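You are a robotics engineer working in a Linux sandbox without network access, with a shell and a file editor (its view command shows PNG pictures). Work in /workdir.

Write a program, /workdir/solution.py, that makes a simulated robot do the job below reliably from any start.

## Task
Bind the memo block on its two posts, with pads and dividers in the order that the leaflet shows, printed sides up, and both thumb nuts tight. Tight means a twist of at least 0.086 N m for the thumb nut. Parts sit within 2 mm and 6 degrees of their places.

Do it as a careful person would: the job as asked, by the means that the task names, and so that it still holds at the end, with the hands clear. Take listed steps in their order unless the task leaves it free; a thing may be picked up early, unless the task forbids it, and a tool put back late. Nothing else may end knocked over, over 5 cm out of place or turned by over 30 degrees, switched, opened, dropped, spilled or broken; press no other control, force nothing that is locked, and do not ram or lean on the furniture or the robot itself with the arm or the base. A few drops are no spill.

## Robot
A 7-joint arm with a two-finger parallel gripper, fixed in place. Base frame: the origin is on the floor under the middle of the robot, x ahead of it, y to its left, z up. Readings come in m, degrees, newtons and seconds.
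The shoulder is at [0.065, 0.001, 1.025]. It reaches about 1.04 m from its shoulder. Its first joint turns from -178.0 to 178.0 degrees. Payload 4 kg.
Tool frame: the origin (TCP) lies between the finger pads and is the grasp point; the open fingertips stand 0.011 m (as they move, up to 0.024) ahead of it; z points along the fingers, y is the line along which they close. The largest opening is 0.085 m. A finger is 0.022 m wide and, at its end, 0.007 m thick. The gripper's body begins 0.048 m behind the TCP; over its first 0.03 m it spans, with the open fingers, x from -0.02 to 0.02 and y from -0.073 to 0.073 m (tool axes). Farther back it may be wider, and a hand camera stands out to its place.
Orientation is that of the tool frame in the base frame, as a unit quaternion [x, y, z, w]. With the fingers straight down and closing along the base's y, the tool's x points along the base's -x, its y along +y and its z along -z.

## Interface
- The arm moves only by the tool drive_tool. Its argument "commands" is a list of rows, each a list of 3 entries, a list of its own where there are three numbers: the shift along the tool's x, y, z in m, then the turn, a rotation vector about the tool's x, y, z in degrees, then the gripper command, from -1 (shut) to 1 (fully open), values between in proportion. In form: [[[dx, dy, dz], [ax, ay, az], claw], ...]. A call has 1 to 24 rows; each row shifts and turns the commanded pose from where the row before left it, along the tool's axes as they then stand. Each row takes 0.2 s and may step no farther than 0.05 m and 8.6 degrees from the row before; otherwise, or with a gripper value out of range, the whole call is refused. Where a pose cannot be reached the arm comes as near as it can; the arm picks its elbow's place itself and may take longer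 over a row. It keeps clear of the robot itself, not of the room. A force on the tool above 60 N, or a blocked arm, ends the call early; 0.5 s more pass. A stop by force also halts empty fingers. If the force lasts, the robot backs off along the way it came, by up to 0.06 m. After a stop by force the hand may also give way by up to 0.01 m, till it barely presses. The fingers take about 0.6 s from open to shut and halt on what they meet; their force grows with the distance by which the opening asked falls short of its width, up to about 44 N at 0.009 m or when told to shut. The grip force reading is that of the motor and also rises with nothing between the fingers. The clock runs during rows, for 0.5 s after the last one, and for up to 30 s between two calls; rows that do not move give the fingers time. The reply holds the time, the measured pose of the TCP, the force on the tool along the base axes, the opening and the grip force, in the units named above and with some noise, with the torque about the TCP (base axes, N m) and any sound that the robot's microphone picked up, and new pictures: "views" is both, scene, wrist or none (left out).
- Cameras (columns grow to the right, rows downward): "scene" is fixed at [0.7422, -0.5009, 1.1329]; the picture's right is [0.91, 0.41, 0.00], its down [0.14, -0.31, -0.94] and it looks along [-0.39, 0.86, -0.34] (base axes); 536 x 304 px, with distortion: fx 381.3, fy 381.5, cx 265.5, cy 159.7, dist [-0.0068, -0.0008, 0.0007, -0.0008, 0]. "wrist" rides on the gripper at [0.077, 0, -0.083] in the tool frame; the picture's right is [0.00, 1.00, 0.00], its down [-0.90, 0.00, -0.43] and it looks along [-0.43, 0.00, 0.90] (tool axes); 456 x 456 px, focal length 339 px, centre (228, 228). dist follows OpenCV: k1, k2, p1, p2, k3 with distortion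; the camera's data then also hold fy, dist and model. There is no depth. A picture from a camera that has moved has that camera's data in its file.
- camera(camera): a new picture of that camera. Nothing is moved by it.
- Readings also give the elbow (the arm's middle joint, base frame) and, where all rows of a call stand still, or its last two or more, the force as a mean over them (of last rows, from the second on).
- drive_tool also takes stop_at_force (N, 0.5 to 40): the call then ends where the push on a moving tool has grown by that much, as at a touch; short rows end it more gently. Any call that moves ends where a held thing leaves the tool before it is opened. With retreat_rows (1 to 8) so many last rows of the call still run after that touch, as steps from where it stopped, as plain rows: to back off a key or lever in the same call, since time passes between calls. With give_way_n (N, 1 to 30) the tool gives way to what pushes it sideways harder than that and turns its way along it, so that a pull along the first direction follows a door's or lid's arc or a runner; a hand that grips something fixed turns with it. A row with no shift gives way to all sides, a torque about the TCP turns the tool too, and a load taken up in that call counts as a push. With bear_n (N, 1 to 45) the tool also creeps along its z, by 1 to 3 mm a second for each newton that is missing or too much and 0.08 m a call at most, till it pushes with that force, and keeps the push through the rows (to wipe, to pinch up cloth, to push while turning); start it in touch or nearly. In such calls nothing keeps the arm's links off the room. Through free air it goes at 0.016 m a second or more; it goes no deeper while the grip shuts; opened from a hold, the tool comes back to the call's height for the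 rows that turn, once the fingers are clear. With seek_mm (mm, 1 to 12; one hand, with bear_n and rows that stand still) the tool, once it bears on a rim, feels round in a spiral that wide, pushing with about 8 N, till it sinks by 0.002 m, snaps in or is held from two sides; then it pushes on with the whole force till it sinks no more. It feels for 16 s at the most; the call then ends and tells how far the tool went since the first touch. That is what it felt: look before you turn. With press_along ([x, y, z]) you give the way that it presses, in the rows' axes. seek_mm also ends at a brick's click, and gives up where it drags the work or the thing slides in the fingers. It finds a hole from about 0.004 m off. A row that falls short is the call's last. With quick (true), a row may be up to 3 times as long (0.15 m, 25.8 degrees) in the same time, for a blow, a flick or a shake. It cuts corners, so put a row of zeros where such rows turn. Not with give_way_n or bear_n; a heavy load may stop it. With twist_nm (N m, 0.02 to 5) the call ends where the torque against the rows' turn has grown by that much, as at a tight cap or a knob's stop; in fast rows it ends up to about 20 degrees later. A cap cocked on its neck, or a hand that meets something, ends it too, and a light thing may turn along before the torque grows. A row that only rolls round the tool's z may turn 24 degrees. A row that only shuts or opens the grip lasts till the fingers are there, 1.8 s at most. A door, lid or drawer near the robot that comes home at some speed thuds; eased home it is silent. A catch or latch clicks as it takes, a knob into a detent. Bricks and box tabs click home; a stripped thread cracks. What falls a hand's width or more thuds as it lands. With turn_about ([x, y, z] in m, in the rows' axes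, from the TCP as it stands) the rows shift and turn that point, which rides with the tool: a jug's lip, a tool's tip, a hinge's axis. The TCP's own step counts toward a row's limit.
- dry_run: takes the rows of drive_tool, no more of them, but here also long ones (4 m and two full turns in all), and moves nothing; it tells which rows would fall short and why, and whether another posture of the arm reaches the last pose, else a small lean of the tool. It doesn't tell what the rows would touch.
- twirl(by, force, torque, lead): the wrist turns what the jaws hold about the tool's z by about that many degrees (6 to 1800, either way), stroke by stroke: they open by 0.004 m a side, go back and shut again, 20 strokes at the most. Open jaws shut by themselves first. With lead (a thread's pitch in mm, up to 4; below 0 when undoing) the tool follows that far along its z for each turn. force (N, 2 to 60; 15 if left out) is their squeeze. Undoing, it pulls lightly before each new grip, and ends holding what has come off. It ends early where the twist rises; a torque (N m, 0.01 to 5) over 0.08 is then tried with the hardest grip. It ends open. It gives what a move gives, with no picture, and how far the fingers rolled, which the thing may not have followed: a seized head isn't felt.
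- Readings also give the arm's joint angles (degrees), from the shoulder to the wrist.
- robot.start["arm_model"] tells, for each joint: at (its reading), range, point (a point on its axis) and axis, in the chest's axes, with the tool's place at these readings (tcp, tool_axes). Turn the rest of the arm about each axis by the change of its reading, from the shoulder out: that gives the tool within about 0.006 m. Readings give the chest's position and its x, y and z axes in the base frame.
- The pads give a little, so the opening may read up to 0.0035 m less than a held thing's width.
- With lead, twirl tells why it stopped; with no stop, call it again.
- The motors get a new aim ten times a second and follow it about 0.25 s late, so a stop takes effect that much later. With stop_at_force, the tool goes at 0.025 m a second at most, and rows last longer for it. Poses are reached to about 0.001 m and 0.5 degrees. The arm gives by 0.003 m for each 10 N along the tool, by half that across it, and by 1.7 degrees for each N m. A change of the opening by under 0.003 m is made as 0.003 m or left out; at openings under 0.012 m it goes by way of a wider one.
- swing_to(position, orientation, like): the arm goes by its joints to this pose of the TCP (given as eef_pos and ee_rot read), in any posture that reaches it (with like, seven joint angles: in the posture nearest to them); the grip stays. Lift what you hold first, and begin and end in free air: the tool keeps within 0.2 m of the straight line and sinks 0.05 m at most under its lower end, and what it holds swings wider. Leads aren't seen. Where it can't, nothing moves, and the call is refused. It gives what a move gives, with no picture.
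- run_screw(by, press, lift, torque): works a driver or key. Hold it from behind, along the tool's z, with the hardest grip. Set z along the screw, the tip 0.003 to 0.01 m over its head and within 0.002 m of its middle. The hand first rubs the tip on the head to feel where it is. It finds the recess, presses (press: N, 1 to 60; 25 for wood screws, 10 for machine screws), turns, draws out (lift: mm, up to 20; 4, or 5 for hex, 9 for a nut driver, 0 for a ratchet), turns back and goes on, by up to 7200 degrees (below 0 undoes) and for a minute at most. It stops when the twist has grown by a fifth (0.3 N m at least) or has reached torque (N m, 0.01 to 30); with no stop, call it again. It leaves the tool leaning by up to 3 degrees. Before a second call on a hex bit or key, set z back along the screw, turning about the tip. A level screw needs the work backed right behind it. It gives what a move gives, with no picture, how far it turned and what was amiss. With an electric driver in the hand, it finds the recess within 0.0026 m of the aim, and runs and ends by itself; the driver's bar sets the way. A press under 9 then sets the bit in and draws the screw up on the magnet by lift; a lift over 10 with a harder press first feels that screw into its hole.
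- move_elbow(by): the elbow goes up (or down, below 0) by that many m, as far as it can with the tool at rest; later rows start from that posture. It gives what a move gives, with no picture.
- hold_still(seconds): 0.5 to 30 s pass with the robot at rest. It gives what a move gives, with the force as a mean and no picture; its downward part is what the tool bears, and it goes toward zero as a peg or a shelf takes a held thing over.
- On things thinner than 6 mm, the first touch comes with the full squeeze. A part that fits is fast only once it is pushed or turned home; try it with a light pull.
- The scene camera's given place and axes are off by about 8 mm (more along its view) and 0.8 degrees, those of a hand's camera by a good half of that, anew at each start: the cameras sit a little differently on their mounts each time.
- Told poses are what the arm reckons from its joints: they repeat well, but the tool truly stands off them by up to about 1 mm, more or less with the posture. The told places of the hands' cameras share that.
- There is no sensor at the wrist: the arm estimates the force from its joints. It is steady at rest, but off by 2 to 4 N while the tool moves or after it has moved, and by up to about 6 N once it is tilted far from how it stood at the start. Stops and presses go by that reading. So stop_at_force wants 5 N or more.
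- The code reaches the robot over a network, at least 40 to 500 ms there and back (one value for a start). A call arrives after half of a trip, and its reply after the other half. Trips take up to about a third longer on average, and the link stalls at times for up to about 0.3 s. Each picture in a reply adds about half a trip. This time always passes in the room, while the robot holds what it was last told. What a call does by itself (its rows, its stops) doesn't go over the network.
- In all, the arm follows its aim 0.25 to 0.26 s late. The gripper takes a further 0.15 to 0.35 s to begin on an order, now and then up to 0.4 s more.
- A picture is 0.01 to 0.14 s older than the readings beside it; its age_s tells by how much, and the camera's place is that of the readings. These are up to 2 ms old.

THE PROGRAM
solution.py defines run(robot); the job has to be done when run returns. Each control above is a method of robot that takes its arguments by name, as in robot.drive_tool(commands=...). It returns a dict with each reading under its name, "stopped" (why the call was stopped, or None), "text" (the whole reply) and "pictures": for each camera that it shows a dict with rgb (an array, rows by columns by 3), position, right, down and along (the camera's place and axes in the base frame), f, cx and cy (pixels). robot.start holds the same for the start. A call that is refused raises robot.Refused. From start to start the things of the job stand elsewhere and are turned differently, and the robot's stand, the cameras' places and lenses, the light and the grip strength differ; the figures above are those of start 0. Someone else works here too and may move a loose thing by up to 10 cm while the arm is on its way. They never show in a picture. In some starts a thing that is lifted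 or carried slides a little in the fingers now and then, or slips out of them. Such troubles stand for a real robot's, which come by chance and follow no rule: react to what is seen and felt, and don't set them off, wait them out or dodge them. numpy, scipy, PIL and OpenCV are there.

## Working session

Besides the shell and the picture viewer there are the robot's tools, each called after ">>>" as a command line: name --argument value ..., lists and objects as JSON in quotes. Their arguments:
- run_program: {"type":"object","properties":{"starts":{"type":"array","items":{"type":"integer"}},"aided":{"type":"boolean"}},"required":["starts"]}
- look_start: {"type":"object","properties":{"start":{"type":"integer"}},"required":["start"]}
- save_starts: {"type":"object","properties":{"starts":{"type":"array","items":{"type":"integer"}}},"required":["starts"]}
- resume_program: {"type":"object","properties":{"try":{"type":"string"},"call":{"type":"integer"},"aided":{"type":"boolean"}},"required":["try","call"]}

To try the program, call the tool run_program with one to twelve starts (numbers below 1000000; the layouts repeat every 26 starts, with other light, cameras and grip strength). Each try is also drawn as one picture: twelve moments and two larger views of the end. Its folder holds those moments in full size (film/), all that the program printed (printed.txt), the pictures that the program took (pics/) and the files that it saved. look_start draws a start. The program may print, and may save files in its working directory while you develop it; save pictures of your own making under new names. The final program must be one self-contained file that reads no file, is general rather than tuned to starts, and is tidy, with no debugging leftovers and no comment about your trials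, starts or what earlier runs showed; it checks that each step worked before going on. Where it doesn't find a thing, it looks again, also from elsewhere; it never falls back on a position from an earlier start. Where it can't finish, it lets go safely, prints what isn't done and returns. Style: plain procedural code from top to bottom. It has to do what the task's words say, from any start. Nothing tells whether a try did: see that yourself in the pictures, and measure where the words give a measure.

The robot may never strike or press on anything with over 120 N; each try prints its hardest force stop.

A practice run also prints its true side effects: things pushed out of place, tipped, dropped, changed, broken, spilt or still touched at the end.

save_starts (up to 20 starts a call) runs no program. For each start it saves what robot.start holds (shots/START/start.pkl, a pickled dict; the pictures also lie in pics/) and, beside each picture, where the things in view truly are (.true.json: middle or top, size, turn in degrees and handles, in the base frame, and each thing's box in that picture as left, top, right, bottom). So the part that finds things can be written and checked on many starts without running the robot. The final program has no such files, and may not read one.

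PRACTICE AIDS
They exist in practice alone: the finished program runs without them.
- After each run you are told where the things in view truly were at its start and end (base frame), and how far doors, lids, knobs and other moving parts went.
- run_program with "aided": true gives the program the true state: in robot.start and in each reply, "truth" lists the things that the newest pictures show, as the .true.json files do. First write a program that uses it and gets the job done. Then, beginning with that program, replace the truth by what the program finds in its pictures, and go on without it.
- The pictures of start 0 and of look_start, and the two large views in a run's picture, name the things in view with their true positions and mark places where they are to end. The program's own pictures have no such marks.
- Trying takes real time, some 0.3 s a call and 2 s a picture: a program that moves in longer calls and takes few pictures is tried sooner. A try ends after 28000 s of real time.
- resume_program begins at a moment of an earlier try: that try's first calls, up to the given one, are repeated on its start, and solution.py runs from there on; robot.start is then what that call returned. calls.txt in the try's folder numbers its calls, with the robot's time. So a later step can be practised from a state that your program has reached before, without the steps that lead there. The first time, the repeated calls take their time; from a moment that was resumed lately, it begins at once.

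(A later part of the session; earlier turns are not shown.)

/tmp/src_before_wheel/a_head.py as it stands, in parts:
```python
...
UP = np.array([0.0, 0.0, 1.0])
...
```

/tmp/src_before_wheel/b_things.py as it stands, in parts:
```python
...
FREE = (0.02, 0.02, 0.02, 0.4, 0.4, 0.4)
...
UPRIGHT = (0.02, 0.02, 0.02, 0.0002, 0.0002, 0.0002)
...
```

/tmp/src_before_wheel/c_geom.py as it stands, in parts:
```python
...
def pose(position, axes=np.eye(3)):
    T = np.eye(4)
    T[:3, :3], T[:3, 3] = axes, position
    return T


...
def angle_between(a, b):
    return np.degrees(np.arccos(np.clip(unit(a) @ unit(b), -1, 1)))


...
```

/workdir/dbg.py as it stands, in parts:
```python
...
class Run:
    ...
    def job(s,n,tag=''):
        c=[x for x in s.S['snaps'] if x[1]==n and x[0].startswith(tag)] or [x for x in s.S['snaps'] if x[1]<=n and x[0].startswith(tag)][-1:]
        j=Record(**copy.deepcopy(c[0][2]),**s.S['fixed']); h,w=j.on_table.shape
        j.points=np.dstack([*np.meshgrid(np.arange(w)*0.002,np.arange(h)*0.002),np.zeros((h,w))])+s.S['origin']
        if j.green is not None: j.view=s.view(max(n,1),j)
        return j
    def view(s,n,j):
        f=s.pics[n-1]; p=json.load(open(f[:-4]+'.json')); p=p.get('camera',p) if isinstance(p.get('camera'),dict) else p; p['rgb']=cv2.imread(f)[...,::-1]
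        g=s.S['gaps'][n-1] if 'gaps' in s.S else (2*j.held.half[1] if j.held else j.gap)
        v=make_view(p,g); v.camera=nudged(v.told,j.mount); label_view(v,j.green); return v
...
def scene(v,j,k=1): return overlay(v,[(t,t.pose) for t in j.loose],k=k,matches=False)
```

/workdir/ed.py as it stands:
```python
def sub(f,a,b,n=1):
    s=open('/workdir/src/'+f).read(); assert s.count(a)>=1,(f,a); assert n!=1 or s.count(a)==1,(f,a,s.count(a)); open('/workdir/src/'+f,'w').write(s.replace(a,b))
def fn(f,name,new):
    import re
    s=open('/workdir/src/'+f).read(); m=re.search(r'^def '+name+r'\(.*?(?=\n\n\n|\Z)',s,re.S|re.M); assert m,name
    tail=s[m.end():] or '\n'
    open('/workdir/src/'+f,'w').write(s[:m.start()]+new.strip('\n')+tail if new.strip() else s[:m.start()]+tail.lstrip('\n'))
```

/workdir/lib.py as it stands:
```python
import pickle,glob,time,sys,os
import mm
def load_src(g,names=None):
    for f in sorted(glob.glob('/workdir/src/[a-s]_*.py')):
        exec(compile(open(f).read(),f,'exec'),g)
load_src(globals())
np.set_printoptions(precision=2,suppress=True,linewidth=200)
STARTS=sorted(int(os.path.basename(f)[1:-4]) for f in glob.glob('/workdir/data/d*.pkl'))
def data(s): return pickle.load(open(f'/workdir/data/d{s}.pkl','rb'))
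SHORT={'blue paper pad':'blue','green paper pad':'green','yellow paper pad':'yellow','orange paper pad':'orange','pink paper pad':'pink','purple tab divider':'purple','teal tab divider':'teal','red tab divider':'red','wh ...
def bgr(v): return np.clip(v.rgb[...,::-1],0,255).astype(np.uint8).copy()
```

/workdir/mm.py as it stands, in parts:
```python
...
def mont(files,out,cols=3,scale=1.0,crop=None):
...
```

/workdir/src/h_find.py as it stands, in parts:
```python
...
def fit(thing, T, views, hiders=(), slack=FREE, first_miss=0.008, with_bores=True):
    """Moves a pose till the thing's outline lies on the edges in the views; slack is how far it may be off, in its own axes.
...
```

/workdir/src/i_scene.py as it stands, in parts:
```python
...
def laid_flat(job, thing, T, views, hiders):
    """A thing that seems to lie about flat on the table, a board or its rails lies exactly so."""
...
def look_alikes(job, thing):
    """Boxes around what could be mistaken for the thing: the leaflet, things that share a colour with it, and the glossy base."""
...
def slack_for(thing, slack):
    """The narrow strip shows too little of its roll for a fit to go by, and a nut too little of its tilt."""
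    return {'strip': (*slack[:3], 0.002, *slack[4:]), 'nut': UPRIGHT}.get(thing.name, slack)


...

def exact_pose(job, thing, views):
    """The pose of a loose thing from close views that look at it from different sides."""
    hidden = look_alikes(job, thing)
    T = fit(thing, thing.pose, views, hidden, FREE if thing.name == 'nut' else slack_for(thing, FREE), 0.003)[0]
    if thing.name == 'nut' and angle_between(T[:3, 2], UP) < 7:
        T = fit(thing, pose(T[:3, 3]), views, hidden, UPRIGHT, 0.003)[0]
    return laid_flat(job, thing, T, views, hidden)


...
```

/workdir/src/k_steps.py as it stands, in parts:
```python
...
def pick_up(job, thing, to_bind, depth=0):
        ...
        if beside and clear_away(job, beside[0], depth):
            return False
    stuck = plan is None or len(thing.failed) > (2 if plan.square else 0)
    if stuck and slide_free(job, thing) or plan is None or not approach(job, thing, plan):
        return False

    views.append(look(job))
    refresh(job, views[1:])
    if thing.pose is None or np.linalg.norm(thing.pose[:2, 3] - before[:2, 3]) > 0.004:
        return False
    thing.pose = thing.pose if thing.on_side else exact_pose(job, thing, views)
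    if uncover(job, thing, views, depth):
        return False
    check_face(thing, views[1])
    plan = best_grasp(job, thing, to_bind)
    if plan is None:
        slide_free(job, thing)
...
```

View /workdir/tmp/m.png

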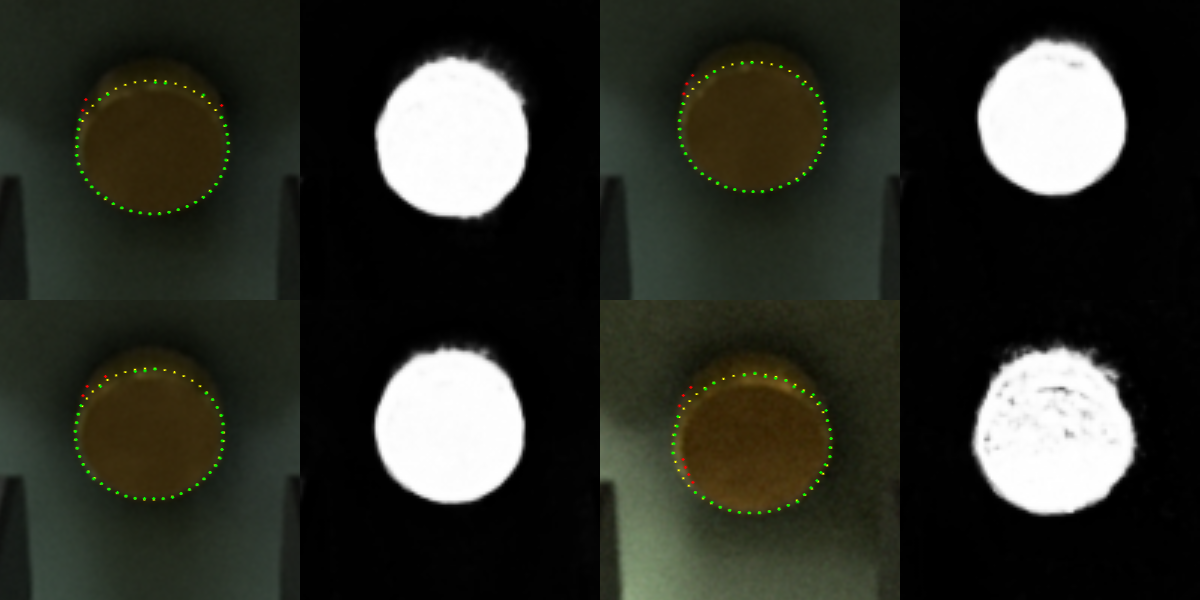

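```bash
cd /workdir; python3 - <<'P'
from ed import *
fn('i_scene.py','exact_pose','''
def exact_pose(job, thing, earlier, views):
    """The pose of a loose thing from two close views. One view tells a nut's height only roughly, so its earlier pose is tried too."""
    hidden, is_nut = look_alikes(job, thing), thing.name == 'nut'
    T = max((fit(thing, start, views, hidden, FREE if is_nut else slack_for(thing, FREE), 0.003) for start in [thing.pose] + [earlier] * is_nut),
            key=lambda entry: entry[1])[0]
    if is_nut and angle_between(T[:3, 2], UP) < 7:
        T = fit(thing, pose(T[:3, 3]), views, hidden, UPRIGHT, 0.003)[0]
    return laid_flat(job, thing, T, views, hidden)
''')
sub('k_steps.py',"exact_pose(job, thing, views)","exact_pose(job, thing, before, views)")
sub('k_steps.py',"np.linalg.norm(thing.pose[:2, 3] - before[:2, 3]) > 0.004:","np.linalg.norm(thing.pose[:2, 3] - before[:2, 3]) > (0.006 if thing.name == 'nut' else 0.004):")
P
./build.sh; grep -h bore_contrast runs/04[0-3]*/log.txt | awk '{print $NF}' | sort -n | tr '\n' ' '; cat show.sh
```

```text
0.89 0.96 0.98 0.99 1.02 2.55 3.01 4.69 5.15 5.69 #!/bin/sh
# brief log: only anomalies
for s in "$@"; do f=$(ls -d runs/*start$s | tail -1); echo "== $f"; python3 - $f/log.txt <<'P'
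import sys,re
L=open(sys.argv[1]).read().split('\n'); out=[]
for l in L:
    t=l[11:].strip()
    bad=False
    if re.match(r'(SHORT|ODD|NO ROUTE|route|Traceback|File|look_for|press_down|drag_|read_order)',t) or 'Error' in l: bad='->' in t or not re.match(r'look_for|press_down|drag_',t)
    if t.startswith('ODD') and int(l[:5])<30: bad=False
    if re.match(r'(thread_on|hover_over_posts|screw_on|take_stock|refit_base|find_base|calibrate_at_base).*-> (False|None)',t): bad=True
    if t.startswith('refit_held') and ('None' in t or float(re.search(r'-> ([\d.]+)',t)[1])>2): bad=True
    if t.startswith('is_seated') and ('False' in t or float(re.search(r'flat([\d.]+)',t)[1])<.7): bad=True
    if t.startswith('feel') and int(l[:5])>60 and float(re.search(r'-> (-?[\d.]+)',t)[1])>1.2: bad=True
    if t.startswith('ease_down') and float(re.search(r'of ([\d.]+)',t)[1])-float(re.search(r'-> (-?[\d.]+)',t)[1])>1: bad=True
    if re.match('tighten|take_off|unearth|slide_free|plan_slide|turn_face|turn_over|toppling',t): bad=True
    if t.startswith('best_grasp') and ('None' in t or float(re.search(r'cost([\d.]+)',t)[1])>3.5): bad=True
    pass
    if bad: out.append((l[:11]+t)[:170])
print('\n'.join(out[:int(__import__('os').environ.get('N',30))]), '\n..%d'%len(out))
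P
done
```

>>> run_program --starts '[146,147,148,149,150,151,152,153,154,155,156,157]'

```text
start 146: the program ran to its end; ended at 1383 s after 599 calls; force stops 0; side effects: none; picture: runs/044_start146/film.png
truly, at the start (base frame, m): memo block base middle [0.399, 0.408, 0.773], turned -64.0 degrees; blue paper pad middle [0.237, 0.513, 0.755], turned 155.0 degrees; purple tab divider middle [0.618, 0.288, 0.754], turned -49.0 degrees; green paper pad middle [0.073, 0.509, 0.753], turned -2.0 degrees; teal tab divider middle [0.28, 0.617, 0.754], turned -45.0 degrees; yellow paper pad middle [0.748, 0.178, 0.757], turned -123.0 degrees; red tab divider middle [0.152, 0.486, 0.754], turned -44.0 degrees; orange paper pad middle [0.29, 0.606, 0.757], turned -42.0 degrees; white tab divider middle [0.716, 0.175, 0.754], turned -49.0 degrees; pink paper pad middle [0.084, 0.701, 0.755], turned 138.0 degrees; floral memo cover middle [0.538, 0.083, 0.755], turned -129.0 degrees; brass binding strip middle [0.58, 0.057, 0.754], turned -49.0 degrees; thumb nut middle [0.647, 0.119, 0.752], turned -91.0 degrees; thumb nut middle [0.512, 0.423, 0.746], turned -5.0 degrees; pad board middle [0.165, 0.607, 0.746], turned -45.0 degrees
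truly, at the end (base frame, m): memo block base middle [0.4, 0.409, 0.773], turned -64.0 degrees; blue paper pad middle [0.402, 0.41, 0.768], turned -65.0 degrees; purple tab divider middle [0.398, 0.408, 0.771], turned -64.0 degrees; green paper pad middle [0.402, 0.41, 0.774], turned -64.0 degrees; teal tab divider middle [0.398, 0.408, 0.777], turned -64.0 degrees; yellow paper pad middle [0.401, 0.41, 0.78], turned -64.0 degrees; red tab divider middle [0.398, 0.408, 0.783], turned -64.0 degrees; orange paper pad middle [0.401, 0.41, 0.786], turned -65.0 degrees; white tab divider middle [0.397, 0.408, 0.789], turned -64.0 degrees; pink paper pad middle [0.401, 0.41, 0.792], turned -64.0 degrees; floral memo cover middle [0.402, 0.41, 0.796], turned -64.0 degrees; brass binding strip middle [0.417, 0.417, 0.798], turned 116.0 degrees; thumb nut middle [0.432, 0.385, 0.806], turned -95.0 degrees; thumb nut middle [0.401, 0.45, 0.806], turned 18.0 degrees
stack 11 nuts 2 views 102 cpu 71

start 147: the program ran to its end; ended at 1256 s after 659 calls; force stops 0; side effects: none; picture: runs/044_start147/film.png
truly, at the start (base frame, m): memo block base middle [0.417, 0.334, 0.773], turned 52.0 degrees; blue paper pad middle [0.219, 0.465, 0.755], turned 176.0 degrees; purple tab divider middle [0.58, 0.269, 0.754], turned -41.0 degrees; green paper pad middle [0.032, 0.584, 0.755], turned -71.0 degrees; teal tab divider middle [0.284, 0.61, 0.754], turned -48.0 degrees; yellow paper pad middle [0.461, 0.101, 0.751], turned -17.0 degrees; red tab divider middle [0.148, 0.487, 0.754], turned -48.0 degrees; orange paper pad middle [0.263, 0.656, 0.757], turned 29.0 degrees; white tab divider middle [0.693, 0.171, 0.754], turned -41.0 degrees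; pink paper pad middle [0.247, 0.762, 0.749], turned -128.0 degrees; floral memo cover middle [0.595, 0.051, 0.754], turned 154.0 degrees; brass binding strip middle [0.575, 0.034, 0.754], turned -41.0 degrees; thumb nut middle [0.447, 0.489, 0.746], turned -164.0 degrees; thumb nut middle [0.33, 0.243, 0.746], turned -116.0 degrees; cover board middle [0.579, 0.153, 0.746], turned -41.0 degrees; memo block leaflet middle [0.567, 0.567, 0.873], turned -45.0 degrees
truly, at the end (base frame, m): memo block base middle [0.415, 0.335, 0.773], turned 52.0 degrees; blue paper pad middle [0.413, 0.336, 0.768], turned 52.0 degrees; purple tab divider middle [0.417, 0.334, 0.771], turned 52.0 degrees; green paper pad middle [0.413, 0.336, 0.774], turned 52.0 degrees; teal tab divider middle [0.417, 0.334, 0.777], turned 53.0 degrees; yellow paper pad middle [0.414, 0.337, 0.78], turned 52.0 degrees; red tab divider middle [0.417, 0.333, 0.783], turned 53.0 degrees; orange paper pad middle [0.413, 0.336, 0.786], turned 52.0 degrees; white tab divider middle [0.417, 0.333, 0.789], turned 52.0 degrees; pink paper pad middle [0.414, 0.337, 0.792], turned 52.0 degrees; floral memo cover middle [0.414, 0.337, 0.796], turned 52.0 degrees; brass binding strip middle [0.401, 0.346, 0.798], turned 52.0 degrees; thumb nut middle [0.378, 0.318, 0.806], turned 48.0 degrees; thumb nut middle [0.423, 0.375, 0.806], turned -140.0 degrees; memo block leaflet middle [0.567, 0.567, 0.873], turned -45.0 degrees
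stack 11 nuts 2 views 114 cpu 83

start 148: the program ran to its end; ended at 1500 s after 739 calls; force stops 0; side effects: none; picture: runs/044_start148/film.png
truly, at the start (base frame, m): memo block base middle [0.441, 0.471, 0.773], turned -62.0 degrees; blue paper pad middle [0.274, 0.561, 0.753], turned 121.0 degrees; purple tab divider middle [0.594, 0.37, 0.754], turned -49.0 degrees; green paper pad middle [0.017, 0.635, 0.752], turned 120.0 degrees; teal tab divider middle [0.293, 0.675, 0.754], turned -43.0 degrees; yellow paper pad middle [0.402, 0.266, 0.75], turned 179.0 degrees; red tab divider middle [0.167, 0.54, 0.757], turned -43.0 degrees; orange paper pad middle [0.146, 0.516, 0.754], turned -146.0 degrees; white tab divider middle [0.691, 0.255, 0.754], turned -49.0 degrees; pink paper pad middle [0.08, 0.726, 0.755], turned 156.0 degrees; floral memo cover middle [0.684, 0.235, 0.756], turned 53.0 degrees; brass binding strip middle [0.554, 0.139, 0.754], turned -49.0 degrees; thumb nut middle [0.539, 0.084, 0.749], turned 32.0 degrees; thumb nut middle [0.604, 0.038, 0.746], turned -105.0 degrees; pad board middle [0.178, 0.662, 0.746], turned -43.0 degrees
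truly, at the end (base frame, m): memo block base middle [0.443, 0.473, 0.773], turned -62.0 degrees; blue paper pad middle [0.444, 0.474, 0.768], turned -62.0 degrees; purple tab divider middle [0.441, 0.472, 0.771], turned -62.0 degrees; green paper pad middle [0.444, 0.473, 0.774], turned -62.0 degrees; teal tab divider middle [0.441, 0.471, 0.777], turned -62.0 degrees; yellow paper pad middle [0.444, 0.473, 0.78], turned -62.0 degrees; red tab divider middle [0.44, 0.471, 0.783], turned -62.0 degrees; orange paper pad middle [0.444, 0.474, 0.786], turned -62.0 degrees; white tab divider middle [0.441, 0.471, 0.789], turned -62.0 degrees; pink paper pad middle [0.444, 0.473, 0.792], turned -62.0 degrees; floral memo cover middle [0.444, 0.473, 0.796], turned -62.0 degrees; brass binding strip middle [0.459, 0.482, 0.798], turned 118.0 degrees; thumb nut middle [0.476, 0.45, 0.806], turned 41.0 degrees; thumb nut middle [0.442, 0.513, 0.806], turned -87.0 degrees
stack 11 nuts 2 views 122 cpu 82

start 149: the program ran to its end; ended at 689 s after 405 calls; force stops 0; side effects: bind pad green on the floor; picture: runs/044_start149/film.png
truly, at the start (base frame, m): memo block base middle [0.411, 0.363, 0.773], turned -75.0 degrees; blue paper pad middle [0.286, 0.508, 0.754], turned -88.0 degrees; purple tab divider middle [0.568, 0.243, 0.754], turned -46.0 degrees; green paper pad middle [0.068, 0.449, 0.753], turned 111.0 degrees; teal tab divider middle [0.246, 0.573, 0.754], turned -49.0 degrees; yellow paper pad middle [0.477, 0.046, 0.753], turned 53.0 degrees; red tab divider middle [0.106, 0.452, 0.758], turned -49.0 degrees; orange paper pad middle [0.207, 0.667, 0.754], turned -105.0 degrees; white tab divider middle [0.672, 0.135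, 0.754], turned -46.0 degrees; pink paper pad middle [0.22, 0.33, 0.742], turned 111.0 degrees; floral memo cover middle [0.68, 0.058, 0.754], turned -35.0 degrees; brass binding strip middle [0.542, 0.01, 0.754], turned -46.0 degrees; thumb nut middle [0.734, 0.264, 0.746], turned 128.0 degrees; thumb nut middle [0.382, 0.07, 0.746], turned 37.0 degrees; pad board middle [0.13, 0.572, 0.746], turned -49.0 degrees
truly, at the end (base frame, m): memo block base middle [0.411, 0.363, 0.773], turned -75.0 degrees; blue paper pad middle [0.412, 0.364, 0.768], turned -75.0 degrees; purple tab divider middle [0.409, 0.362, 0.771], turned -75.0 degrees; teal tab divider middle [0.252, 0.579, 0.754], turned -50.0 degrees; yellow paper pad middle [0.504, 0.183, 0.755], turned -47.0 degrees; red tab divider middle [0.109, 0.446, 0.754], turned -55.0 degrees; orange paper pad middle [0.272, 0.414, 0.742], turned -45.0 degrees; white tab divider middle [0.54, 0.008, 0.756], turned -46.0 degrees; pink paper pad middle [0.179, 0.515, 0.755], turned -49.0 degrees; floral memo cover middle [0.571, 0.247, 0.754], turned -47.0 degrees; thumb nut middle [0.734, 0.264, 0.746], turned 128.0 degrees; thumb nut middle [0.382, 0.07, 0.746], turned 37.0 degrees; memo block leaflet middle [0.572, 0.503, 0.873], turned -44.0 degrees
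Not done: green, teal, yellow, red, orange, white, pink, cover, strip, nut, nut
stack 2 nuts 0 views 90 cpu 111

start 150: the program ran to its end; ended at 1580 s after 809 calls; force stops 1, the hardest at 71 N; side effects: none; picture: runs/044_start150/film.png
truly, at the start (base frame, m): memo block base middle [0.542, 0.441, 0.773], turned 72.0 degrees; blue paper pad middle [0.424, 0.552, 0.756], turned 110.0 degrees; purple tab divider middle [0.734, 0.278, 0.754], turned -48.0 degrees; green paper pad middle [0.246, 0.514, 0.757], turned 170.0 degrees; teal tab divider middle [0.417, 0.613, 0.754], turned -44.0 degrees; yellow paper pad middle [0.657, 0.05, 0.753], turned -68.0 degrees; red tab divider middle [0.289, 0.481, 0.754], turned -44.0 degrees; orange paper pad middle [0.4, 0.699, 0.753], turned 47.0 degrees; white tab divider middle [0.834, 0.166, 0.754], turned -48.0 degrees; pink paper pad middle [0.355, 0.414, 0.752], turned 154.0 degrees; floral memo cover middle [0.873, 0.127, 0.756], turned 33.0 degrees; brass binding strip middle [0.7, 0.046, 0.754], turned -48.0 degrees; thumb nut middle [0.573, 0.29, 0.746], turned -7.0 degrees; thumb nut middle [0.443, 0.252, 0.746], turned 164.0 degrees
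truly, at the end (base frame, m): memo block base middle [0.432, 0.381, 0.773], turned 62.0 degrees; blue paper pad middle [0.431, 0.382, 0.768], turned 63.0 degrees; purple tab divider middle [0.434, 0.379, 0.771], turned 63.0 degrees; green paper pad middle [0.43, 0.381, 0.774], turned 62.0 degrees; teal tab divider middle [0.434, 0.379, 0.777], turned 62.0 degrees; yellow paper pad middle [0.43, 0.381, 0.78], turned 63.0 degrees; red tab divider middle [0.434, 0.38, 0.783], turned 62.0 degrees; orange paper pad middle [0.43, 0.381, 0.786], turned 62.0 degrees; white tab divider middle [0.434, 0.379, 0.789], turned 62.0 degrees; pink paper pad middle [0.43, 0.381, 0.792], turned 62.0 degrees; floral memo cover middle [0.43, 0.381, 0.796], turned 62.0 degrees; brass binding strip middle [0.415, 0.389, 0.798], turned -119.0 degrees; thumb nut middle [0.432, 0.421, 0.806], turned 30.0 degrees; thumb nut middle [0.399, 0.357, 0.806], turned 137.0 degrees
Not done: nut
stack 11 nuts 1 views 157 cpu 97

start 151: the program ran to its end; ended at 1513 s after 750 calls; force stops 0; side effects: none; picture: runs/044_start151/film.png
truly, at the start (base frame, m): memo block base middle [0.409, 0.401, 0.773], turned 117.0 degrees; blue paper pad middle [0.135, 0.448, 0.757], turned -119.0 degrees; purple tab divider middle [0.642, 0.247, 0.754], turned -41.0 degrees; green paper pad middle [0.238, 0.351, 0.751], turned 158.0 degrees; teal tab divider middle [0.304, 0.571, 0.754], turned -45.0 degrees; yellow paper pad middle [0.671, 0.056, 0.755], turned 4.0 degrees; red tab divider middle [0.175, 0.441, 0.754], turned -45.0 degrees; orange paper pad middle [0.313, 0.574, 0.757], turned 131.0 degrees; white tab divider middle [0.755, 0.148, 0.754], turned -41.0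 degrees; pink paper pad middle [0.009, 0.616, 0.75], turned 171.0 degrees; floral memo cover middle [0.751, 0.247, 0.745], turned -29.0 degrees; brass binding strip middle [0.635, 0.013, 0.754], turned -41.0 degrees; thumb nut middle [0.498, 0.091, 0.752], turned -75.0 degrees; thumb nut middle [0.384, 0.225, 0.746], turned 159.0 degrees; pad board middle [0.189, 0.562, 0.746], turned -45.0 degrees; memo block leaflet middle [0.613, 0.528, 0.873], turned -47.0 degrees
truly, at the end (base frame, m): memo block base middle [0.408, 0.4, 0.773], turned 117.0 degrees; blue paper pad middle [0.406, 0.399, 0.768], turned 117.0 degrees; purple tab divider middle [0.409, 0.401, 0.771], turned 117.0 degrees; green paper pad middle [0.406, 0.399, 0.774], turned 117.0 degrees; teal tab divider middle [0.41, 0.4, 0.777], turned 117.0 degrees; yellow paper pad middle [0.406, 0.399, 0.78], turned 118.0 degrees; red tab divider middle [0.41, 0.4, 0.783], turned 116.0 degrees; orange paper pad middle [0.405, 0.399, 0.786], turned 117.0 degrees; white tab divider middle [0.41, 0.4, 0.789], turned 117.0 degrees; pink paper pad middle [0.406, 0.399, 0.792], turned 117.0 degrees; floral memo cover middle [0.406, 0.398, 0.796], turned 117.0 degrees; brass binding strip middle [0.391, 0.39, 0.798], turned 117.0 degrees; thumb nut middle [0.374, 0.423, 0.806], turned -75.0 degrees; thumb nut middle [0.407, 0.359, 0.806], turned 128.0 degrees; memo block leaflet middle [0.613, 0.528, 0.873], turned -47.0 degrees
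stack 11 nuts 2 views 138 cpu 121

start 152: the program ran to its end; ended at 1269 s after 675 calls; force stops 0; side effects: none; picture: runs/044_start152/film.png
truly, at the start (base frame, m): memo block base middle [0.4, 0.423, 0.773], turned 66.0 degrees; blue paper pad middle [0.22, 0.466, 0.756], turned -120.0 degrees; purple tab divider middle [0.64, 0.255, 0.754], turned -45.0 degrees; green paper pad middle [0.03, 0.558, 0.753], turned -176.0 degrees; teal tab divider middle [0.326, 0.569, 0.754], turned -45.0 degrees; yellow paper pad middle [0.699, 0.01, 0.751], turned -48.0 degrees; red tab divider middle [0.196, 0.439, 0.754], turned -45.0 degrees; orange paper pad middle [0.325, 0.664, 0.746], turned 125.0 degrees; white tab divider middle [0.746, 0.149, 0.754], turned -45.0 degrees; pink paper pad middle [0.131, 0.71, 0.75], turned -164.0 degrees; floral memo cover middle [0.825, 0.219, 0.744], turned -155.0 degrees; brass binding strip middle [0.619, 0.022, 0.754], turned -45.0 degrees; thumb nut middle [0.613, -0.076, 0.746], turned 138.0 degrees; thumb nut middle [0.385, 0.276, 0.746], turned -109.0 degrees
truly, at the end (base frame, m): memo block base middle [0.4, 0.424, 0.773], turned 65.0 degrees; blue paper pad middle [0.398, 0.424, 0.768], turned 66.0 degrees; purple tab divider middle [0.402, 0.423, 0.771], turned 66.0 degrees; green paper pad middle [0.398, 0.425, 0.774], turned 65.0 degrees; teal tab divider middle [0.402, 0.423, 0.777], turned 66.0 degrees; yellow paper pad middle [0.399, 0.424, 0.78], turned 66.0 degrees; red tab divider middle [0.402, 0.423, 0.783], turned 66.0 degrees; orange paper pad middle [0.398, 0.424, 0.786], turned 65.0 degrees; white tab divider middle [0.401, 0.423, 0.789], turned 65.0 degrees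; pink paper pad middle [0.398, 0.425, 0.792], turned 65.0 degrees; floral memo cover middle [0.398, 0.424, 0.796], turned 65.0 degrees; brass binding strip middle [0.384, 0.432, 0.798], turned 65.0 degrees; thumb nut middle [0.398, 0.465, 0.806], turned 162.0 degrees; thumb nut middle [0.368, 0.399, 0.806], turned -124.0 degrees
stack 11 nuts 2 views 120 cpu 81

start 153: the program ran to its end; ended at 1250 s after 618 calls; force stops 0; side effects: none; picture: runs/044_start153/film.png
truly, at the start (base frame, m): memo block base middle [0.458, 0.396, 0.773], turned 29.0 degrees; blue paper pad middle [0.177, 0.398, 0.752], turned -35.0 degrees; purple tab divider middle [0.656, 0.249, 0.754], turned -46.0 degrees; green paper pad middle [0.347, 0.548, 0.757], turned 154.0 degrees; teal tab divider middle [0.326, 0.57, 0.754], turned -45.0 degrees; yellow paper pad middle [0.767, 0.254, 0.75], turned -179.0 degrees; red tab divider middle [0.196, 0.439, 0.754], turned -45.0 degrees; orange paper pad middle [0.245, 0.695, 0.754], turned -22.0 degrees; white tab divider middle [0.76, 0.141, 0.754], turned -46.0 degrees; pink paper pad middle [0.115, 0.557, 0.752], turned 24.0 degrees; floral memo cover middle [0.549, 0.242, 0.751], turned -44.0 degrees; brass binding strip middle [0.63, 0.016, 0.754], turned -46.0 degrees; thumb nut middle [0.573, 0.358, 0.746], turned -94.0 degrees; thumb nut middle [0.321, 0.404, 0.746], turned 111.0 degrees; pad board middle [0.211, 0.56, 0.746], turned -45.0 degrees
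truly, at the end (base frame, m): memo block base middle [0.456, 0.399, 0.773], turned 30.0 degrees; blue paper pad middle [0.455, 0.401, 0.768], turned 30.0 degrees; purple tab divider middle [0.457, 0.397, 0.771], turned 30.0 degrees; green paper pad middle [0.455, 0.401, 0.774], turned 30.0 degrees; teal tab divider middle [0.457, 0.398, 0.777], turned 30.0 degrees; yellow paper pad middle [0.455, 0.401, 0.78], turned 30.0 degrees; red tab divider middle [0.457, 0.397, 0.783], turned 30.0 degrees; orange paper pad middle [0.455, 0.401, 0.786], turned 30.0 degrees; white tab divider middle [0.456, 0.397, 0.789], turned 30.0 degrees; pink paper pad middle [0.454, 0.4, 0.792], turned 30.0 degrees; floral memo cover middle [0.454, 0.401, 0.796], turned 30.0 degrees; brass binding strip middle [0.446, 0.415, 0.798], turned 31.0 degrees; thumb nut middle [0.478, 0.433, 0.806], turned -69.0 degrees; thumb nut middle [0.415, 0.397, 0.806], turned 78.0 degrees; memo block leaflet middle [0.584, 0.553, 0.873], turned -44.0 degrees
stack 11 nuts 2 views 110 cpu 80

start 154: the program ran to its end; ended at 1371 s after 634 calls; force stops 0; side effects: none; picture: runs/044_start154/film.png
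truly, at the start (base frame, m): memo block base middle [0.409, 0.351, 0.773], turned 64.0 degrees; blue paper pad middle [0.211, 0.375, 0.757], turned 35.0 degrees; purple tab divider middle [0.604, 0.22, 0.754], turned -44.0 degrees; green paper pad middle [0.305, 0.488, 0.757], turned 111.0 degrees; teal tab divider middle [0.283, 0.524, 0.754], turned -45.0 degrees; yellow paper pad middle [0.661, 0.158, 0.757], turned 6.0 degrees; red tab divider middle [0.154, 0.393, 0.754], turned -45.0 degrees; orange paper pad middle [0.267, 0.663, 0.746], turned 15.0 degrees; white tab divider middle [0.711, 0.114, 0.754], turned -45.0 degrees; pink paper pad middle [0.077, 0.616, 0.753], turned 136.0 degrees; floral memo cover middle [0.772, 0.087, 0.755], turned -155.0 degrees; brass binding strip middle [0.583, -0.013, 0.754], turned -45.0 degrees; thumb nut middle [0.284, 0.217, 0.746], turned -58.0 degrees; thumb nut middle [0.532, -0.085, 0.746], turned 61.0 degrees; pad board middle [0.168, 0.514, 0.746], turned -45.0 degrees
truly, at the end (base frame, m): memo block base middle [0.408, 0.352, 0.773], turned 64.0 degrees; blue paper pad middle [0.406, 0.353, 0.768], turned 64.0 degrees; purple tab divider middle [0.409, 0.351, 0.771], turned 64.0 degrees; green paper pad middle [0.406, 0.353, 0.774], turned 64.0 degrees; teal tab divider middle [0.409, 0.351, 0.777], turned 65.0 degrees; yellow paper pad middle [0.406, 0.353, 0.78], turned 64.0 degrees; red tab divider middle [0.409, 0.35, 0.783], turned 64.0 degrees; orange paper pad middle [0.406, 0.353, 0.786], turned 64.0 degrees; white tab divider middle [0.41, 0.351, 0.789], turned 64.0 degrees; pink paper pad middle [0.406, 0.352, 0.792], turned 64.0 degrees; floral memo cover middle [0.406, 0.352, 0.796],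 turned 64.0 degrees; brass binding strip middle [0.39, 0.36, 0.798], turned 64.0 degrees; thumb nut middle [0.375, 0.328, 0.806], turned -89.0 degrees; thumb nut middle [0.406, 0.393, 0.806], turned 83.0 degrees; memo block leaflet middle [0.556, 0.511, 0.873], turned -46.0 degrees
stack 11 nuts 2 views 106 cpu 74

start 155: the program ran to its end; ended at 1515 s after 711 calls; force stops 0; side effects: none; picture: runs/044_start155/film.png
truly, at the start (base frame, m): memo block base middle [0.472, 0.457, 0.773], turned -19.0 degrees; blue paper pad middle [0.378, 0.306, 0.742], turned 139.0 degrees; purple tab divider middle [0.637, 0.304, 0.754], turned -46.0 degrees; green paper pad middle [0.339, 0.565, 0.757], turned 109.0 degrees; teal tab divider middle [0.35, 0.584, 0.754], turned -46.0 degrees; yellow paper pad middle [0.588, 0.288, 0.754], turned 72.0 degrees; red tab divider middle [0.218, 0.455, 0.754], turned -46.0 degrees; orange paper pad middle [0.26, 0.743, 0.751], turned 159.0 degrees; white tab divider middle [0.742, 0.197, 0.754], turned -46.0 degrees; pink paper pad middle [0.132, 0.681, 0.752], turned -32.0 degrees; floral memo cover middle [0.681, 0.269, 0.756], turned -72.0 degrees; brass binding strip middle [0.614, 0.071, 0.754], turned -46.0 degrees; thumb nut middle [0.528, 0.104, 0.752], turned -161.0 degrees; thumb nut middle [0.877, 0.259, 0.746], turned 40.0 degrees; cover board middle [0.627, 0.189, 0.746], turned -46.0 degrees
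truly, at the end (base frame, m): memo block base middle [0.473, 0.461, 0.773], turned -19.0 degrees; blue paper pad middle [0.474, 0.463, 0.768], turned -19.0 degrees; purple tab divider middle [0.472, 0.459, 0.771], turned -19.0 degrees; green paper pad middle [0.473, 0.463, 0.774], turned -19.0 degrees; teal tab divider middle [0.473, 0.459, 0.777], turned -19.0 degrees; yellow paper pad middle [0.474, 0.463, 0.78], turned -19.0 degrees; red tab divider middle [0.473, 0.459, 0.783], turned -19.0 degrees; orange paper pad middle [0.474, 0.462, 0.786], turned -19.0 degrees; white tab divider middle [0.472, 0.459, 0.789], turned -19.0 degrees; pink paper pad middle [0.474, 0.462, 0.792], turned -19.0 degrees; floral memo cover middle [0.474, 0.462, 0.796], turned -19.0 degrees; brass binding strip middle [0.48, 0.478, 0.798], turned -20.0 degrees; thumb nut middle [0.513, 0.467, 0.806], turned 165.0 degrees; thumb nut middle [0.445, 0.49, 0.806], turned 6.0 degrees
stack 11 nuts 2 views 114 cpu 82

start 156: the program ran to its end; ended at 1312 s after 642 calls; force stops 0; side effects: none; picture: runs/044_start156/film.png
truly, at the start (base frame, m): memo block base middle [0.394, 0.421, 0.773], turned 118.0 degrees; blue paper pad middle [0.115, 0.451, 0.757], turned 115.0 degrees; purple tab divider middle [0.563, 0.231, 0.754], turned -45.0 degrees; green paper pad middle [0.01, 0.553, 0.755], turned -48.0 degrees; teal tab divider middle [0.244, 0.561, 0.754], turned -48.0 degrees; yellow paper pad middle [0.479, 0.006, 0.752], turned -155.0 degrees; red tab divider middle [0.107, 0.438, 0.754], turned -48.0 degrees; orange paper pad middle [0.144, 0.734, 0.753], turned 26.0 degrees; white tab divider middle [0.668, 0.125, 0.754], turned -45.0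 degrees; pink paper pad middle [0.191, 0.595, 0.757], turned 62.0 degrees; floral memo cover middle [0.674, 0.266, 0.744], turned 15.0 degrees; brass binding strip middle [0.541, -0.002, 0.754], turned -46.0 degrees; thumb nut middle [0.359, 0.232, 0.746], turned -73.0 degrees; thumb nut middle [0.235, 0.365, 0.746], turned 90.0 degrees; memo block leaflet middle [0.532, 0.532, 0.873], turned -45.0 degrees; cover board middle [0.553, 0.116, 0.746], turned -45.0 degrees
truly, at the end (base frame, m): memo block base middle [0.393, 0.421, 0.773], turned 118.0 degrees; blue paper pad middle [0.392, 0.42, 0.768], turned 118.0 degrees; purple tab divider middle [0.394, 0.421, 0.771], turned 118.0 degrees; green paper pad middle [0.391, 0.419, 0.774], turned 118.0 degrees; teal tab divider middle [0.395, 0.421, 0.777], turned 118.0 degrees; yellow paper pad middle [0.39, 0.419, 0.78], turned 118.0 degrees; red tab divider middle [0.394, 0.422, 0.783], turned 118.0 degrees; orange paper pad middle [0.391, 0.419, 0.786], turned 118.0 degrees; white tab divider middle [0.395, 0.421, 0.789], turned 118.0 degrees; pink paper pad middle [0.391, 0.419, 0.792], turned 118.0 degrees; floral memo cover middle [0.391, 0.42, 0.796], turned 118.0 degrees; brass binding strip middle [0.376, 0.412, 0.798], turned 118.0 degrees; thumb nut middle [0.359, 0.444, 0.806], turned -85.0 degrees; thumb nut middle [0.393, 0.38, 0.806], turned 47.0 degrees; memo block leaflet middle [0.532, 0.532, 0.873], turned -45.0 degrees
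stack 11 nuts 2 views 104 cpu 72

start 157: the program ran to its end; ended at 914 s after 507 calls; force stops 0; side effects: none; picture: runs/044_start157/film.png
truly, at the start (base frame, m): memo block base middle [0.453, 0.47, 0.773], turned 84.0 degrees; blue paper pad middle [0.334, 0.578, 0.755], turned -45.0 degrees; purple tab divider middle [0.695, 0.31, 0.754], turned -42.0 degrees; green paper pad middle [0.087, 0.645, 0.75], turned -57.0 degrees; teal tab divider middle [0.397, 0.64, 0.754], turned -45.0 degrees; yellow paper pad middle [0.566, 0.366, 0.742], turned -75.0 degrees; red tab divider middle [0.267, 0.51, 0.754], turned -45.0 degrees; orange paper pad middle [0.33, 0.779, 0.75], turned -11.0 degrees; white tab divider middle [0.807, 0.21, 0.754], turned -42.0 degrees; pink paper pad middle [0.221, 0.554, 0.757], turned 99.0 degrees; floral memo cover middle [0.792, 0.055, 0.749], turned 142.0 degrees; brass binding strip middle [0.688, 0.076, 0.754], turned -42.0 degrees; thumb nut middle [0.592, 0.094, 0.748], turned 3.0 degrees; thumb nut middle [0.466, 0.301, 0.746], turned 152.0 degrees; cover board middle [0.693, 0.194, 0.746], turned -42.0 degrees; memo block leaflet middle [0.695, 0.581, 0.873], turned -48.0 degrees
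truly, at the end (base frame, m): memo block base middle [0.453, 0.47, 0.773], turned 84.0 degrees; blue paper pad middle [0.452, 0.471, 0.768], turned 85.0 degrees; purple tab divider middle [0.455, 0.47, 0.771], turned 84.0 degrees; green paper pad middle [0.452, 0.471, 0.774], turned 85.0 degrees; teal tab divider middle [0.455, 0.47, 0.777], turned 84.0 degrees; yellow paper pad middle [0.451, 0.47, 0.78], turned 85.0 degrees; red tab divider middle [0.455, 0.47, 0.783], turned 85.0 degrees; orange paper pad middle [0.451, 0.47, 0.786], turned 84.0 degrees; white tab divider middle [0.807, 0.21, 0.754], turned -42.0 degrees; pink paper pad middle [0.332, 0.414, 0.742], turned 45.0 degrees; floral memo cover middle [0.792, 0.055, 0.749], turned 142.0 degrees; brass binding strip middle [0.688, 0.076, 0.754], turned -42.0 degrees; thumb nut middle [0.592, 0.094, 0.748], turned 3.0 degrees; thumb nut middle [0.466, 0.301, 0.746], turned 152.0 degrees
Not done: white, pink, cover, strip, nut, nut
stack 7 nuts 0 views 145 cpu 136
```

```bash
cd /workdir; N=45 ./show.sh 149 150 157
```

```text
== runs/044_start149
  194 v24  best_grasp green -> plan(skew28/0 spin180 lean14 shift0 depth4.1 cost8.6 roll-147 INDIRECT) (67.5 448.0 755.8 y111.5 t15.4) sh0.95
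  203 v25  best_grasp green -> plan(skew28/0 spin180 lean14 shift0 depth3.9 cost8.7 roll-146 INDIRECT) (67.8 448.2 756.4 y111.5 t14.5) sh0.95
  220 v25  SHORT stopped in row 2: the held thing left the tool; the commanded pose is now the measured one want (66.2 444.8 771.3 y-44.8 t21.5) at (66.2 447.3 778.9 y-45
  226 v25  SHORT clock: 225.5|eef_pos: [0.0663, 0.4454, 0.8091]|ee_rot: [0.914, -0.36, 0.173, -0.068]|contact_force: [-0.5, 0.9, 0.5]|mean force: [-0.36, 0.91, 0.51]|f wa
  226 v25  unearth green
  230 v26  look_for -> True
  230 v26  unearth -> True
  234 v27  best_grasp green -> plan(skew0/12 spin0 lean14 shift48 depth3.3 cost8.1 roll33 INDIRECT) (64.9 447.4 753.8 y125.2 t21.6) sh0.73
  234 v27  slide_free green
  234 v27  plan_slide green ->  (13.9 509.3 773.8 y35.2 t0.0)[  97.99 -138.92    0.  ]True
  253 v27  slide_free -> True
  255 v28  unearth green
  308 v41  look_for -> False
  376 v48  feel  -> 6.36m touch z778.7
  418 v54  feel  -> 3.88m touch z774.8
  441 v56  SHORT stopped in row 1: the held thing left the tool; the commanded pose is now the measured one want (239.5 585.9 776.7 y131.2 t14.2) at (240.0 585.1 777.3 y1
  526 v66  feel  -> 6.49m touch z777.9
  607 v76  feel  -> 5.96m touch z777.1
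  677 v90  look_for -> False
  677 v90  unearth -> False 
..20
== runs/044_start150
  272 v35  feel  -> 6.24m touch z776.5
  301 v38  hover_over_posts -> None
  311 v39  feel  -> 2.91m touch z772.4
  314 v39  thread_on -> False
  402 v50  refit_held  -> 3.48m (-45.3 0.0 11.3 y179.9 t17.8) gap14.1 F28 sh0.68 0.97
  675 v83  best_grasp white -> plan(spin0 lean38 shift0 depth5.5 cost6.1 roll-75 INDIRECT) (836.4 168.5 754.8 y-48.4 t0.0) sh1.00
  681 v84  best_grasp white -> plan(spin0 lean38 shift0 depth5.5 cost6.1 roll-75 INDIRECT) (836.3 168.4 754.8 y-48.4 t0.0) sh1.00
  704 v86  feel  -> 2.15m  z772.3
  736 v90  refit_base  -> False (541.4 440.5 765.7 y72.2 t0.0)
  736 v90  find_base [] -> False (541.4 440.5 765.7 y72.2 t0.0)
  740 v91  look_for_base -> True
  969 v121 ease_down (512.9 412.6 840.1 y42.3 t0.0) -> 8.96m of 12.0 miss [-0.12 -0.18] F[-0.2, 2.7, 6.7]
 1166 v121 tighten -> True
 1210 v126 ease_down (534.2 480.2 840.1 y45.4 t0.0) -> 9.67m of 12.0 miss [0.04 0.07] F[-2.0, -1.7, 5.3]
 1441 v126 tighten -> False
 1441 v126 take_off
 1445 v126 take_off -> True
 1445 v126 screw_on -> False
 1445 v126 unearth nut
 1451 v128 look_for -> True
 1451 v128 unearth -> True
 1471 v131 refit_held  -> None (-0.2 -0.3 14.3 y45.0 t0.3) gap22.1 F25 sh0.96 0.96
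 1477 v131 SHORT clock: 1477.3|eef_pos: [0.4101, 0.3584, 0.8136]|ee_rot: [0.929, 0.37, 0.029, 0.0]|contact_force: [2.2, -10.0, 33.0]|mean force: [2.24, -10.28, 33.68]| wa
 1479 v131 SHORT stopped in row 5: the held thing left the tool; the commanded pose is now the measured one want (394.9 290.7 1009.8 y43.5 t3.3) at (401.7 324.1 925.3 y45
 1488 v131 SHORT stopped in row 21: the force on the tool passed its limit at 71 N (the readings are from after the stop); the commanded pose is now the measured one want
 1491 v131 unearth nut
 1531 v144 look_for -> False
 1576 v157 look_for -> False
 1576 v157 unearth -> False 
..29
== runs/044_start157
   61 v9   feel  -> 7.50m touch z791.7
  192 v23  unearth green
  214 v29  look_for -> True
  214 v29  unearth -> True
  229 v30  unearth green
  282 v43  look_for -> True
  282 v43  unearth -> True
  355 v50  is_seated green -> [True True] flat0.60 free0.60 off0.9 shows0.90 tilt0.7 dz-0.5 base (452.8 469.8 765.8 y84.3 t0.0)
  422 v58  unearth yellow
  430 v60  look_for -> True
  430 v60  unearth -> True
  434 v61  turn_face -> None
  517 v78  turn_face -> None
  675 v97  best_grasp orange -> plan(skew28/0 spin0 lean46 shift0 depth5.5 cost8.9 roll-67 INDIRECT) (330.1 778.9 751.2 y-10.8 t6.4) sh0.97
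  682 v98  best_grasp orange -> plan(skew28/0 spin0 lean46 shift0 depth5.5 cost8.9 roll-67 INDIRECT) (330.2 779.0 751.0 y-10.8 t6.5) sh0.97
  696 v99  refit_held  -> 10.15m (-0.8 3.6 23.7 y24.5 t45.7) gap56.5 F33 sh0.10 0.87
  705 v100 feel  -> 4.57m touch z773.9
  768 v108 unearth white
  775 v110 look_for -> True
  775 v110 unearth -> True
  802 v117 unearth white
  810 v119 look_for -> True
  810 v119 unearth -> True
  814 v120 unearth white
  821 v122 look_for -> True
  821 v122 unearth -> True
  825 v123 unearth white
  833 v125 look_for -> True
  833 v125 unearth -> True
  837 v126 unearth white
  845 v128 look_for -> True
  845 v128 unearth -> True
  848 v129 unearth white
  856 v131 look_for -> True
  856 v131 unearth -> True
  860 v132 unearth white
  867 v134 look_for -> True
  867 v134 unearth -> True
  871 v135 unearth white
  880 v137 look_for -> True
  880 v137 unearth -> True
  899 v142 unearth white
  906 v144 look_for -> True
  906 v144 unearth -> True 
..44
```

```bash
cd /workdir; sed -n '/1166 v121 *tighten/,$p' runs/044_start150/log.txt | cut -c1-230 | head -70; echo; grep -n twirl runs/044_start150/log.txt | head -12 | cut -c1-200
```

```text
 1166 v121  tighten -> True 
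 1167 v121 screw_on -> True 
 1167 v121 pick_up nut True
 1170 v122  best_grasp nut -> plan(spin30 lean0 shift0 depth9.5 cost0.0 roll1 direct) (572.7 290.1 752.8 y0.9 t0.0) sh1.00
 1174 v123  best_grasp nut -> plan(spin30 lean0 shift0 depth9.5 cost0.0 roll1 direct) (572.7 290.1 752.8 y0.3 t0.0) sh0.94
 1185 v123  feel  -> -0.34m  z766.7
 1190 v124  refit_held  -> 1.24m (-0.7 -0.1 14.9 y30.2 t0.3) gap21.8 F25 sh0.31 0.98
 1190 v124 pick_up -> True gap21.8 F25
 1190 v124 bore_contrast  -> 1.04 1.04
 1190 v124 screw_on
 1190 v124  hover_over_posts
 1190 v124   sighting_pose (534.7 480.9 840.1 y45.4 t0.0) -> (481.8 448.8 844.1 y45.4 t0.0) [-47.  40.   4.]
 1195 v125   refit_held  -> 0.00m (-0.7 -0.1 14.9 y30.2 t0.3) gap21.8 F25 sh0.88 0.88
 1195 v125   refit_base  -> True (540.5 439.7 765.8 y71.9 t0.0)
 1198 v126   refit_held  -> 0.00m (-0.7 -0.1 14.9 y30.2 t0.3) gap21.8 F25 sh0.96 0.96
 1198 v126  hover_over_posts -> (534.2 480.2 840.1 y45.4 t0.0) 
 1210 v126  ease_down (534.2 480.2 840.1 y45.4 t0.0) -> 9.67m of 12.0 miss [0.04 0.07] F[-2.0, -1.7, 5.3]
 1210 v126  start_nut -> (534.2 480.2 840.1 y45.4 t0.0) z830.4
 1226 v126  twirl None z825.0 890.0 [-0.9, -0.3, 0.8] 
 1287 v126  twirl None z823.3 788.0 [-1.7, 2.3, 0.3] 
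 1363 v126  twirl None z823.7 351.0 [1.8, 1.0, 2.4] 
 1424 v126  twirl the grip shut on nothing z824.8 0.0 [0.0, 0.9, 2.8] 
 1441 v126  tighten -> False 
 1441 v126  take_off
 1442 v126   set_down
 1445 v126   set_down -> None 
 1445 v126  take_off -> True 
 1445 v126 screw_on -> False 
 1445 v126 unearth nut
 1445 v126  look_for nut
 1451 v128   locate_on_block nut -> (550.7 485.8 818.1 y71.9 t0.0) sh0.88
 1451 v128  look_for -> True 
 1451 v128 unearth -> True 
 1451 v128 pick_up nut True
 1453 v129  locate_on_block nut -> (551.1 487.4 809.0 y71.9 t0.0) sh1.00
 1453 v129  best_grasp nut -> plan(spin330 lean0 shift0 depth9.5 cost0.0 roll-3 direct) (551.1 487.4 809.0 y71.9 t0.0) sh1.00
 1457 v130  locate_on_block nut -> (550.1 486.3 809.8 y71.9 t0.0) sh0.96
 1457 v130  best_grasp nut -> plan(spin45 lean0 shift0 depth9.5 cost0.0 roll0 direct) (551.0 487.2 811.9 y-0.0 t0.0) sh0.96
 1466 v130  feel  -> 0.16m  z826.4
 1471 v131  refit_held  -> None (-0.2 -0.3 14.3 y45.0 t0.3) gap22.1 F25 sh0.96 0.96
 1471 v131  set_down
 1471 v131   best_grasp nut -> plan(spin45 lean0 shift0 depth9.5 cost0.0 roll-2 direct) (402.3 362.6 752.8 y0.0 t0.0) sh0.96
 1471 v131   parking_pose nut -> (402.6 362.5 767.1 y45.0 t0.3) 
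 1477 v131   SHORT clock: 1477.3|eef_pos: [0.4101, 0.3584, 0.8136]|ee_rot: [0.929, 0.37, 0.029, 0.0]|contact_force: [2.2, -10.0, 33.0]|mean force: [2.24, -10.28, 33.68]| want (402.6 362.5 792.1 y45.0 t0.3) at (409.5 358.5 813.3 y4
 1479 v131   SHORT stopped in row 5: the held thing left the tool; the commanded pose is now the measured one want (394.9 290.7 1009.8 y43.5 t3.3) at (401.7 324.1 925.3 y45.2 t0.2) [85.8, 48.2, 78.5, 94.0, -48.2, 78.6, 44.7]
 1479 v131   swing (392.8 291.9 1009.8 y45.0 t0.3)
 1483 v131   swing -> None 
 1488 v131   SHORT stopped in row 21: the force on the tool passed its limit at 71 N (the readings are from after the stop); the commanded pose is now the measured one want (402.6 362.5 792.1 y45.0 t0.3) at (401.5 362.8 835.8 y44.
 1491 v131  set_down -> None 
 1491 v131 pick_up -> False gap32.3 F0
 1491 v131 unearth nut
 1491 v131  look_for nut
 1498 v133   locate_on_block nut -> None sh0.21
 1498 v133   locate_on_block nut -> None sh0.26
 1498 v133   locate_on_block nut -> None sh0.00
 1531 v144  look_for -> False 
 1531 v144  look_for nut
 1539 v146   locate_on_block nut -> None sh0.38
 1539 v146   locate_on_block nut -> None sh0.34
 1539 v146   locate_on_block nut -> None sh0.32
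 1576 v157  look_for -> False 
 1576 v157 unearth -> False 

315:  984 v121  twirl None z828.5 900.0 [-0.4, 1.4, 2.4] 
316: 1045 v121  twirl None z827.7 900.0 [-1.2, -0.9, 1.7] 
317: 1116 v121  twirl the twist at the wrist rose to the torque asked for z827.8 270.0 [1.8, -0.7, 1.6] 
318: 1154 v121  twirl the twist at the wrist rose to the torque asked for z828.0 1.0 [0.1, -0.3, 1.9] 
337: 1226 v126  twirl None z825.0 890.0 [-0.9, -0.3, 0.8] 
338: 1287 v126  twirl None z823.3 788.0 [-1.7, 2.3, 0.3] 
339: 1363 v126  twirl None z823.7 351.0 [1.8, 1.0, 2.4] 
340: 1424 v126  twirl the grip shut on nothing z824.8 0.0 [0.0, 0.9, 2.8] 
```

```bash
cd /workdir; sed -n '/pick_up green/,/308 v41/p' runs/044_start149/log.txt | cut -c1-250 | head -50; python3 - <<'P'
from dbg import *
r=Run('044_start149'); ims=[]
for n in (24,25,26,27,28,29):
    j=r.job(n); ims.append(scene(r.view(n,j),j))
mm.mont(ims,'tmp/m.png',3,1)
P
```

```text
  189 v23  pick_up green True
  194 v24   best_grasp green -> plan(skew28/0 spin180 lean14 shift0 depth4.1 cost8.6 roll-147 INDIRECT) (67.5 448.0 755.8 y111.5 t15.4) sh0.95
  203 v25   best_grasp green -> plan(skew28/0 spin180 lean14 shift0 depth3.9 cost8.7 roll-146 INDIRECT) (67.8 448.2 756.4 y111.5 t14.5) sh0.95
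  215 v25   feel  -> -1.41m  z770.6
  220 v25   SHORT stopped in row 2: the held thing left the tool; the commanded pose is now the measured one want (66.2 444.8 771.3 y-44.8 t21.5) at (66.2 447.3 778.9 y-45.0 t20.9) [112.6, 43.5, 14.5, 104.5, 17.3, 38.4, -158.8]
  220 v25   set_down
  226 v25    SHORT clock: 225.5|eef_pos: [0.0663, 0.4454, 0.8091]|ee_rot: [0.914, -0.36, 0.173, -0.068]|contact_force: [-0.5, 0.9, 0.5]|mean force: [-0.36, 0.91, 0.51]|f want (66.2 447.3 813.9 y-45.0 t20.9) at (66.3 445.6 809.1 y-45.0 t21.4) [109.0, 
  226 v25   set_down -> None 
  226 v25  pick_up -> False gap61.6 F0
  226 v25  unearth green
  226 v25   look_for green
  230 v26   look_for -> True 
  230 v26  unearth -> True 
  230 v26  pick_up green True
  234 v27   best_grasp green -> plan(skew0/12 spin0 lean14 shift48 depth3.3 cost8.1 roll33 INDIRECT) (64.9 447.4 753.8 y125.2 t21.6) sh0.73
  234 v27   slide_free green
  234 v27    plan_slide green ->  (13.9 509.3 773.8 y35.2 t0.0)[  97.99 -138.92    0.  ]True
  242 v27    feel  -> 0.20m  z774.9
  252 v27    feel  -> -2.26m  z774.5
  253 v27   slide_free -> True 
  253 v27  pick_up -> False gap12.5 F0
  253 v27  pick_up green True
  255 v28  pick_up -> False gap12.5 F0
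  255 v28  unearth green
  255 v28   look_for green
  308 v41   look_for -> False 
```

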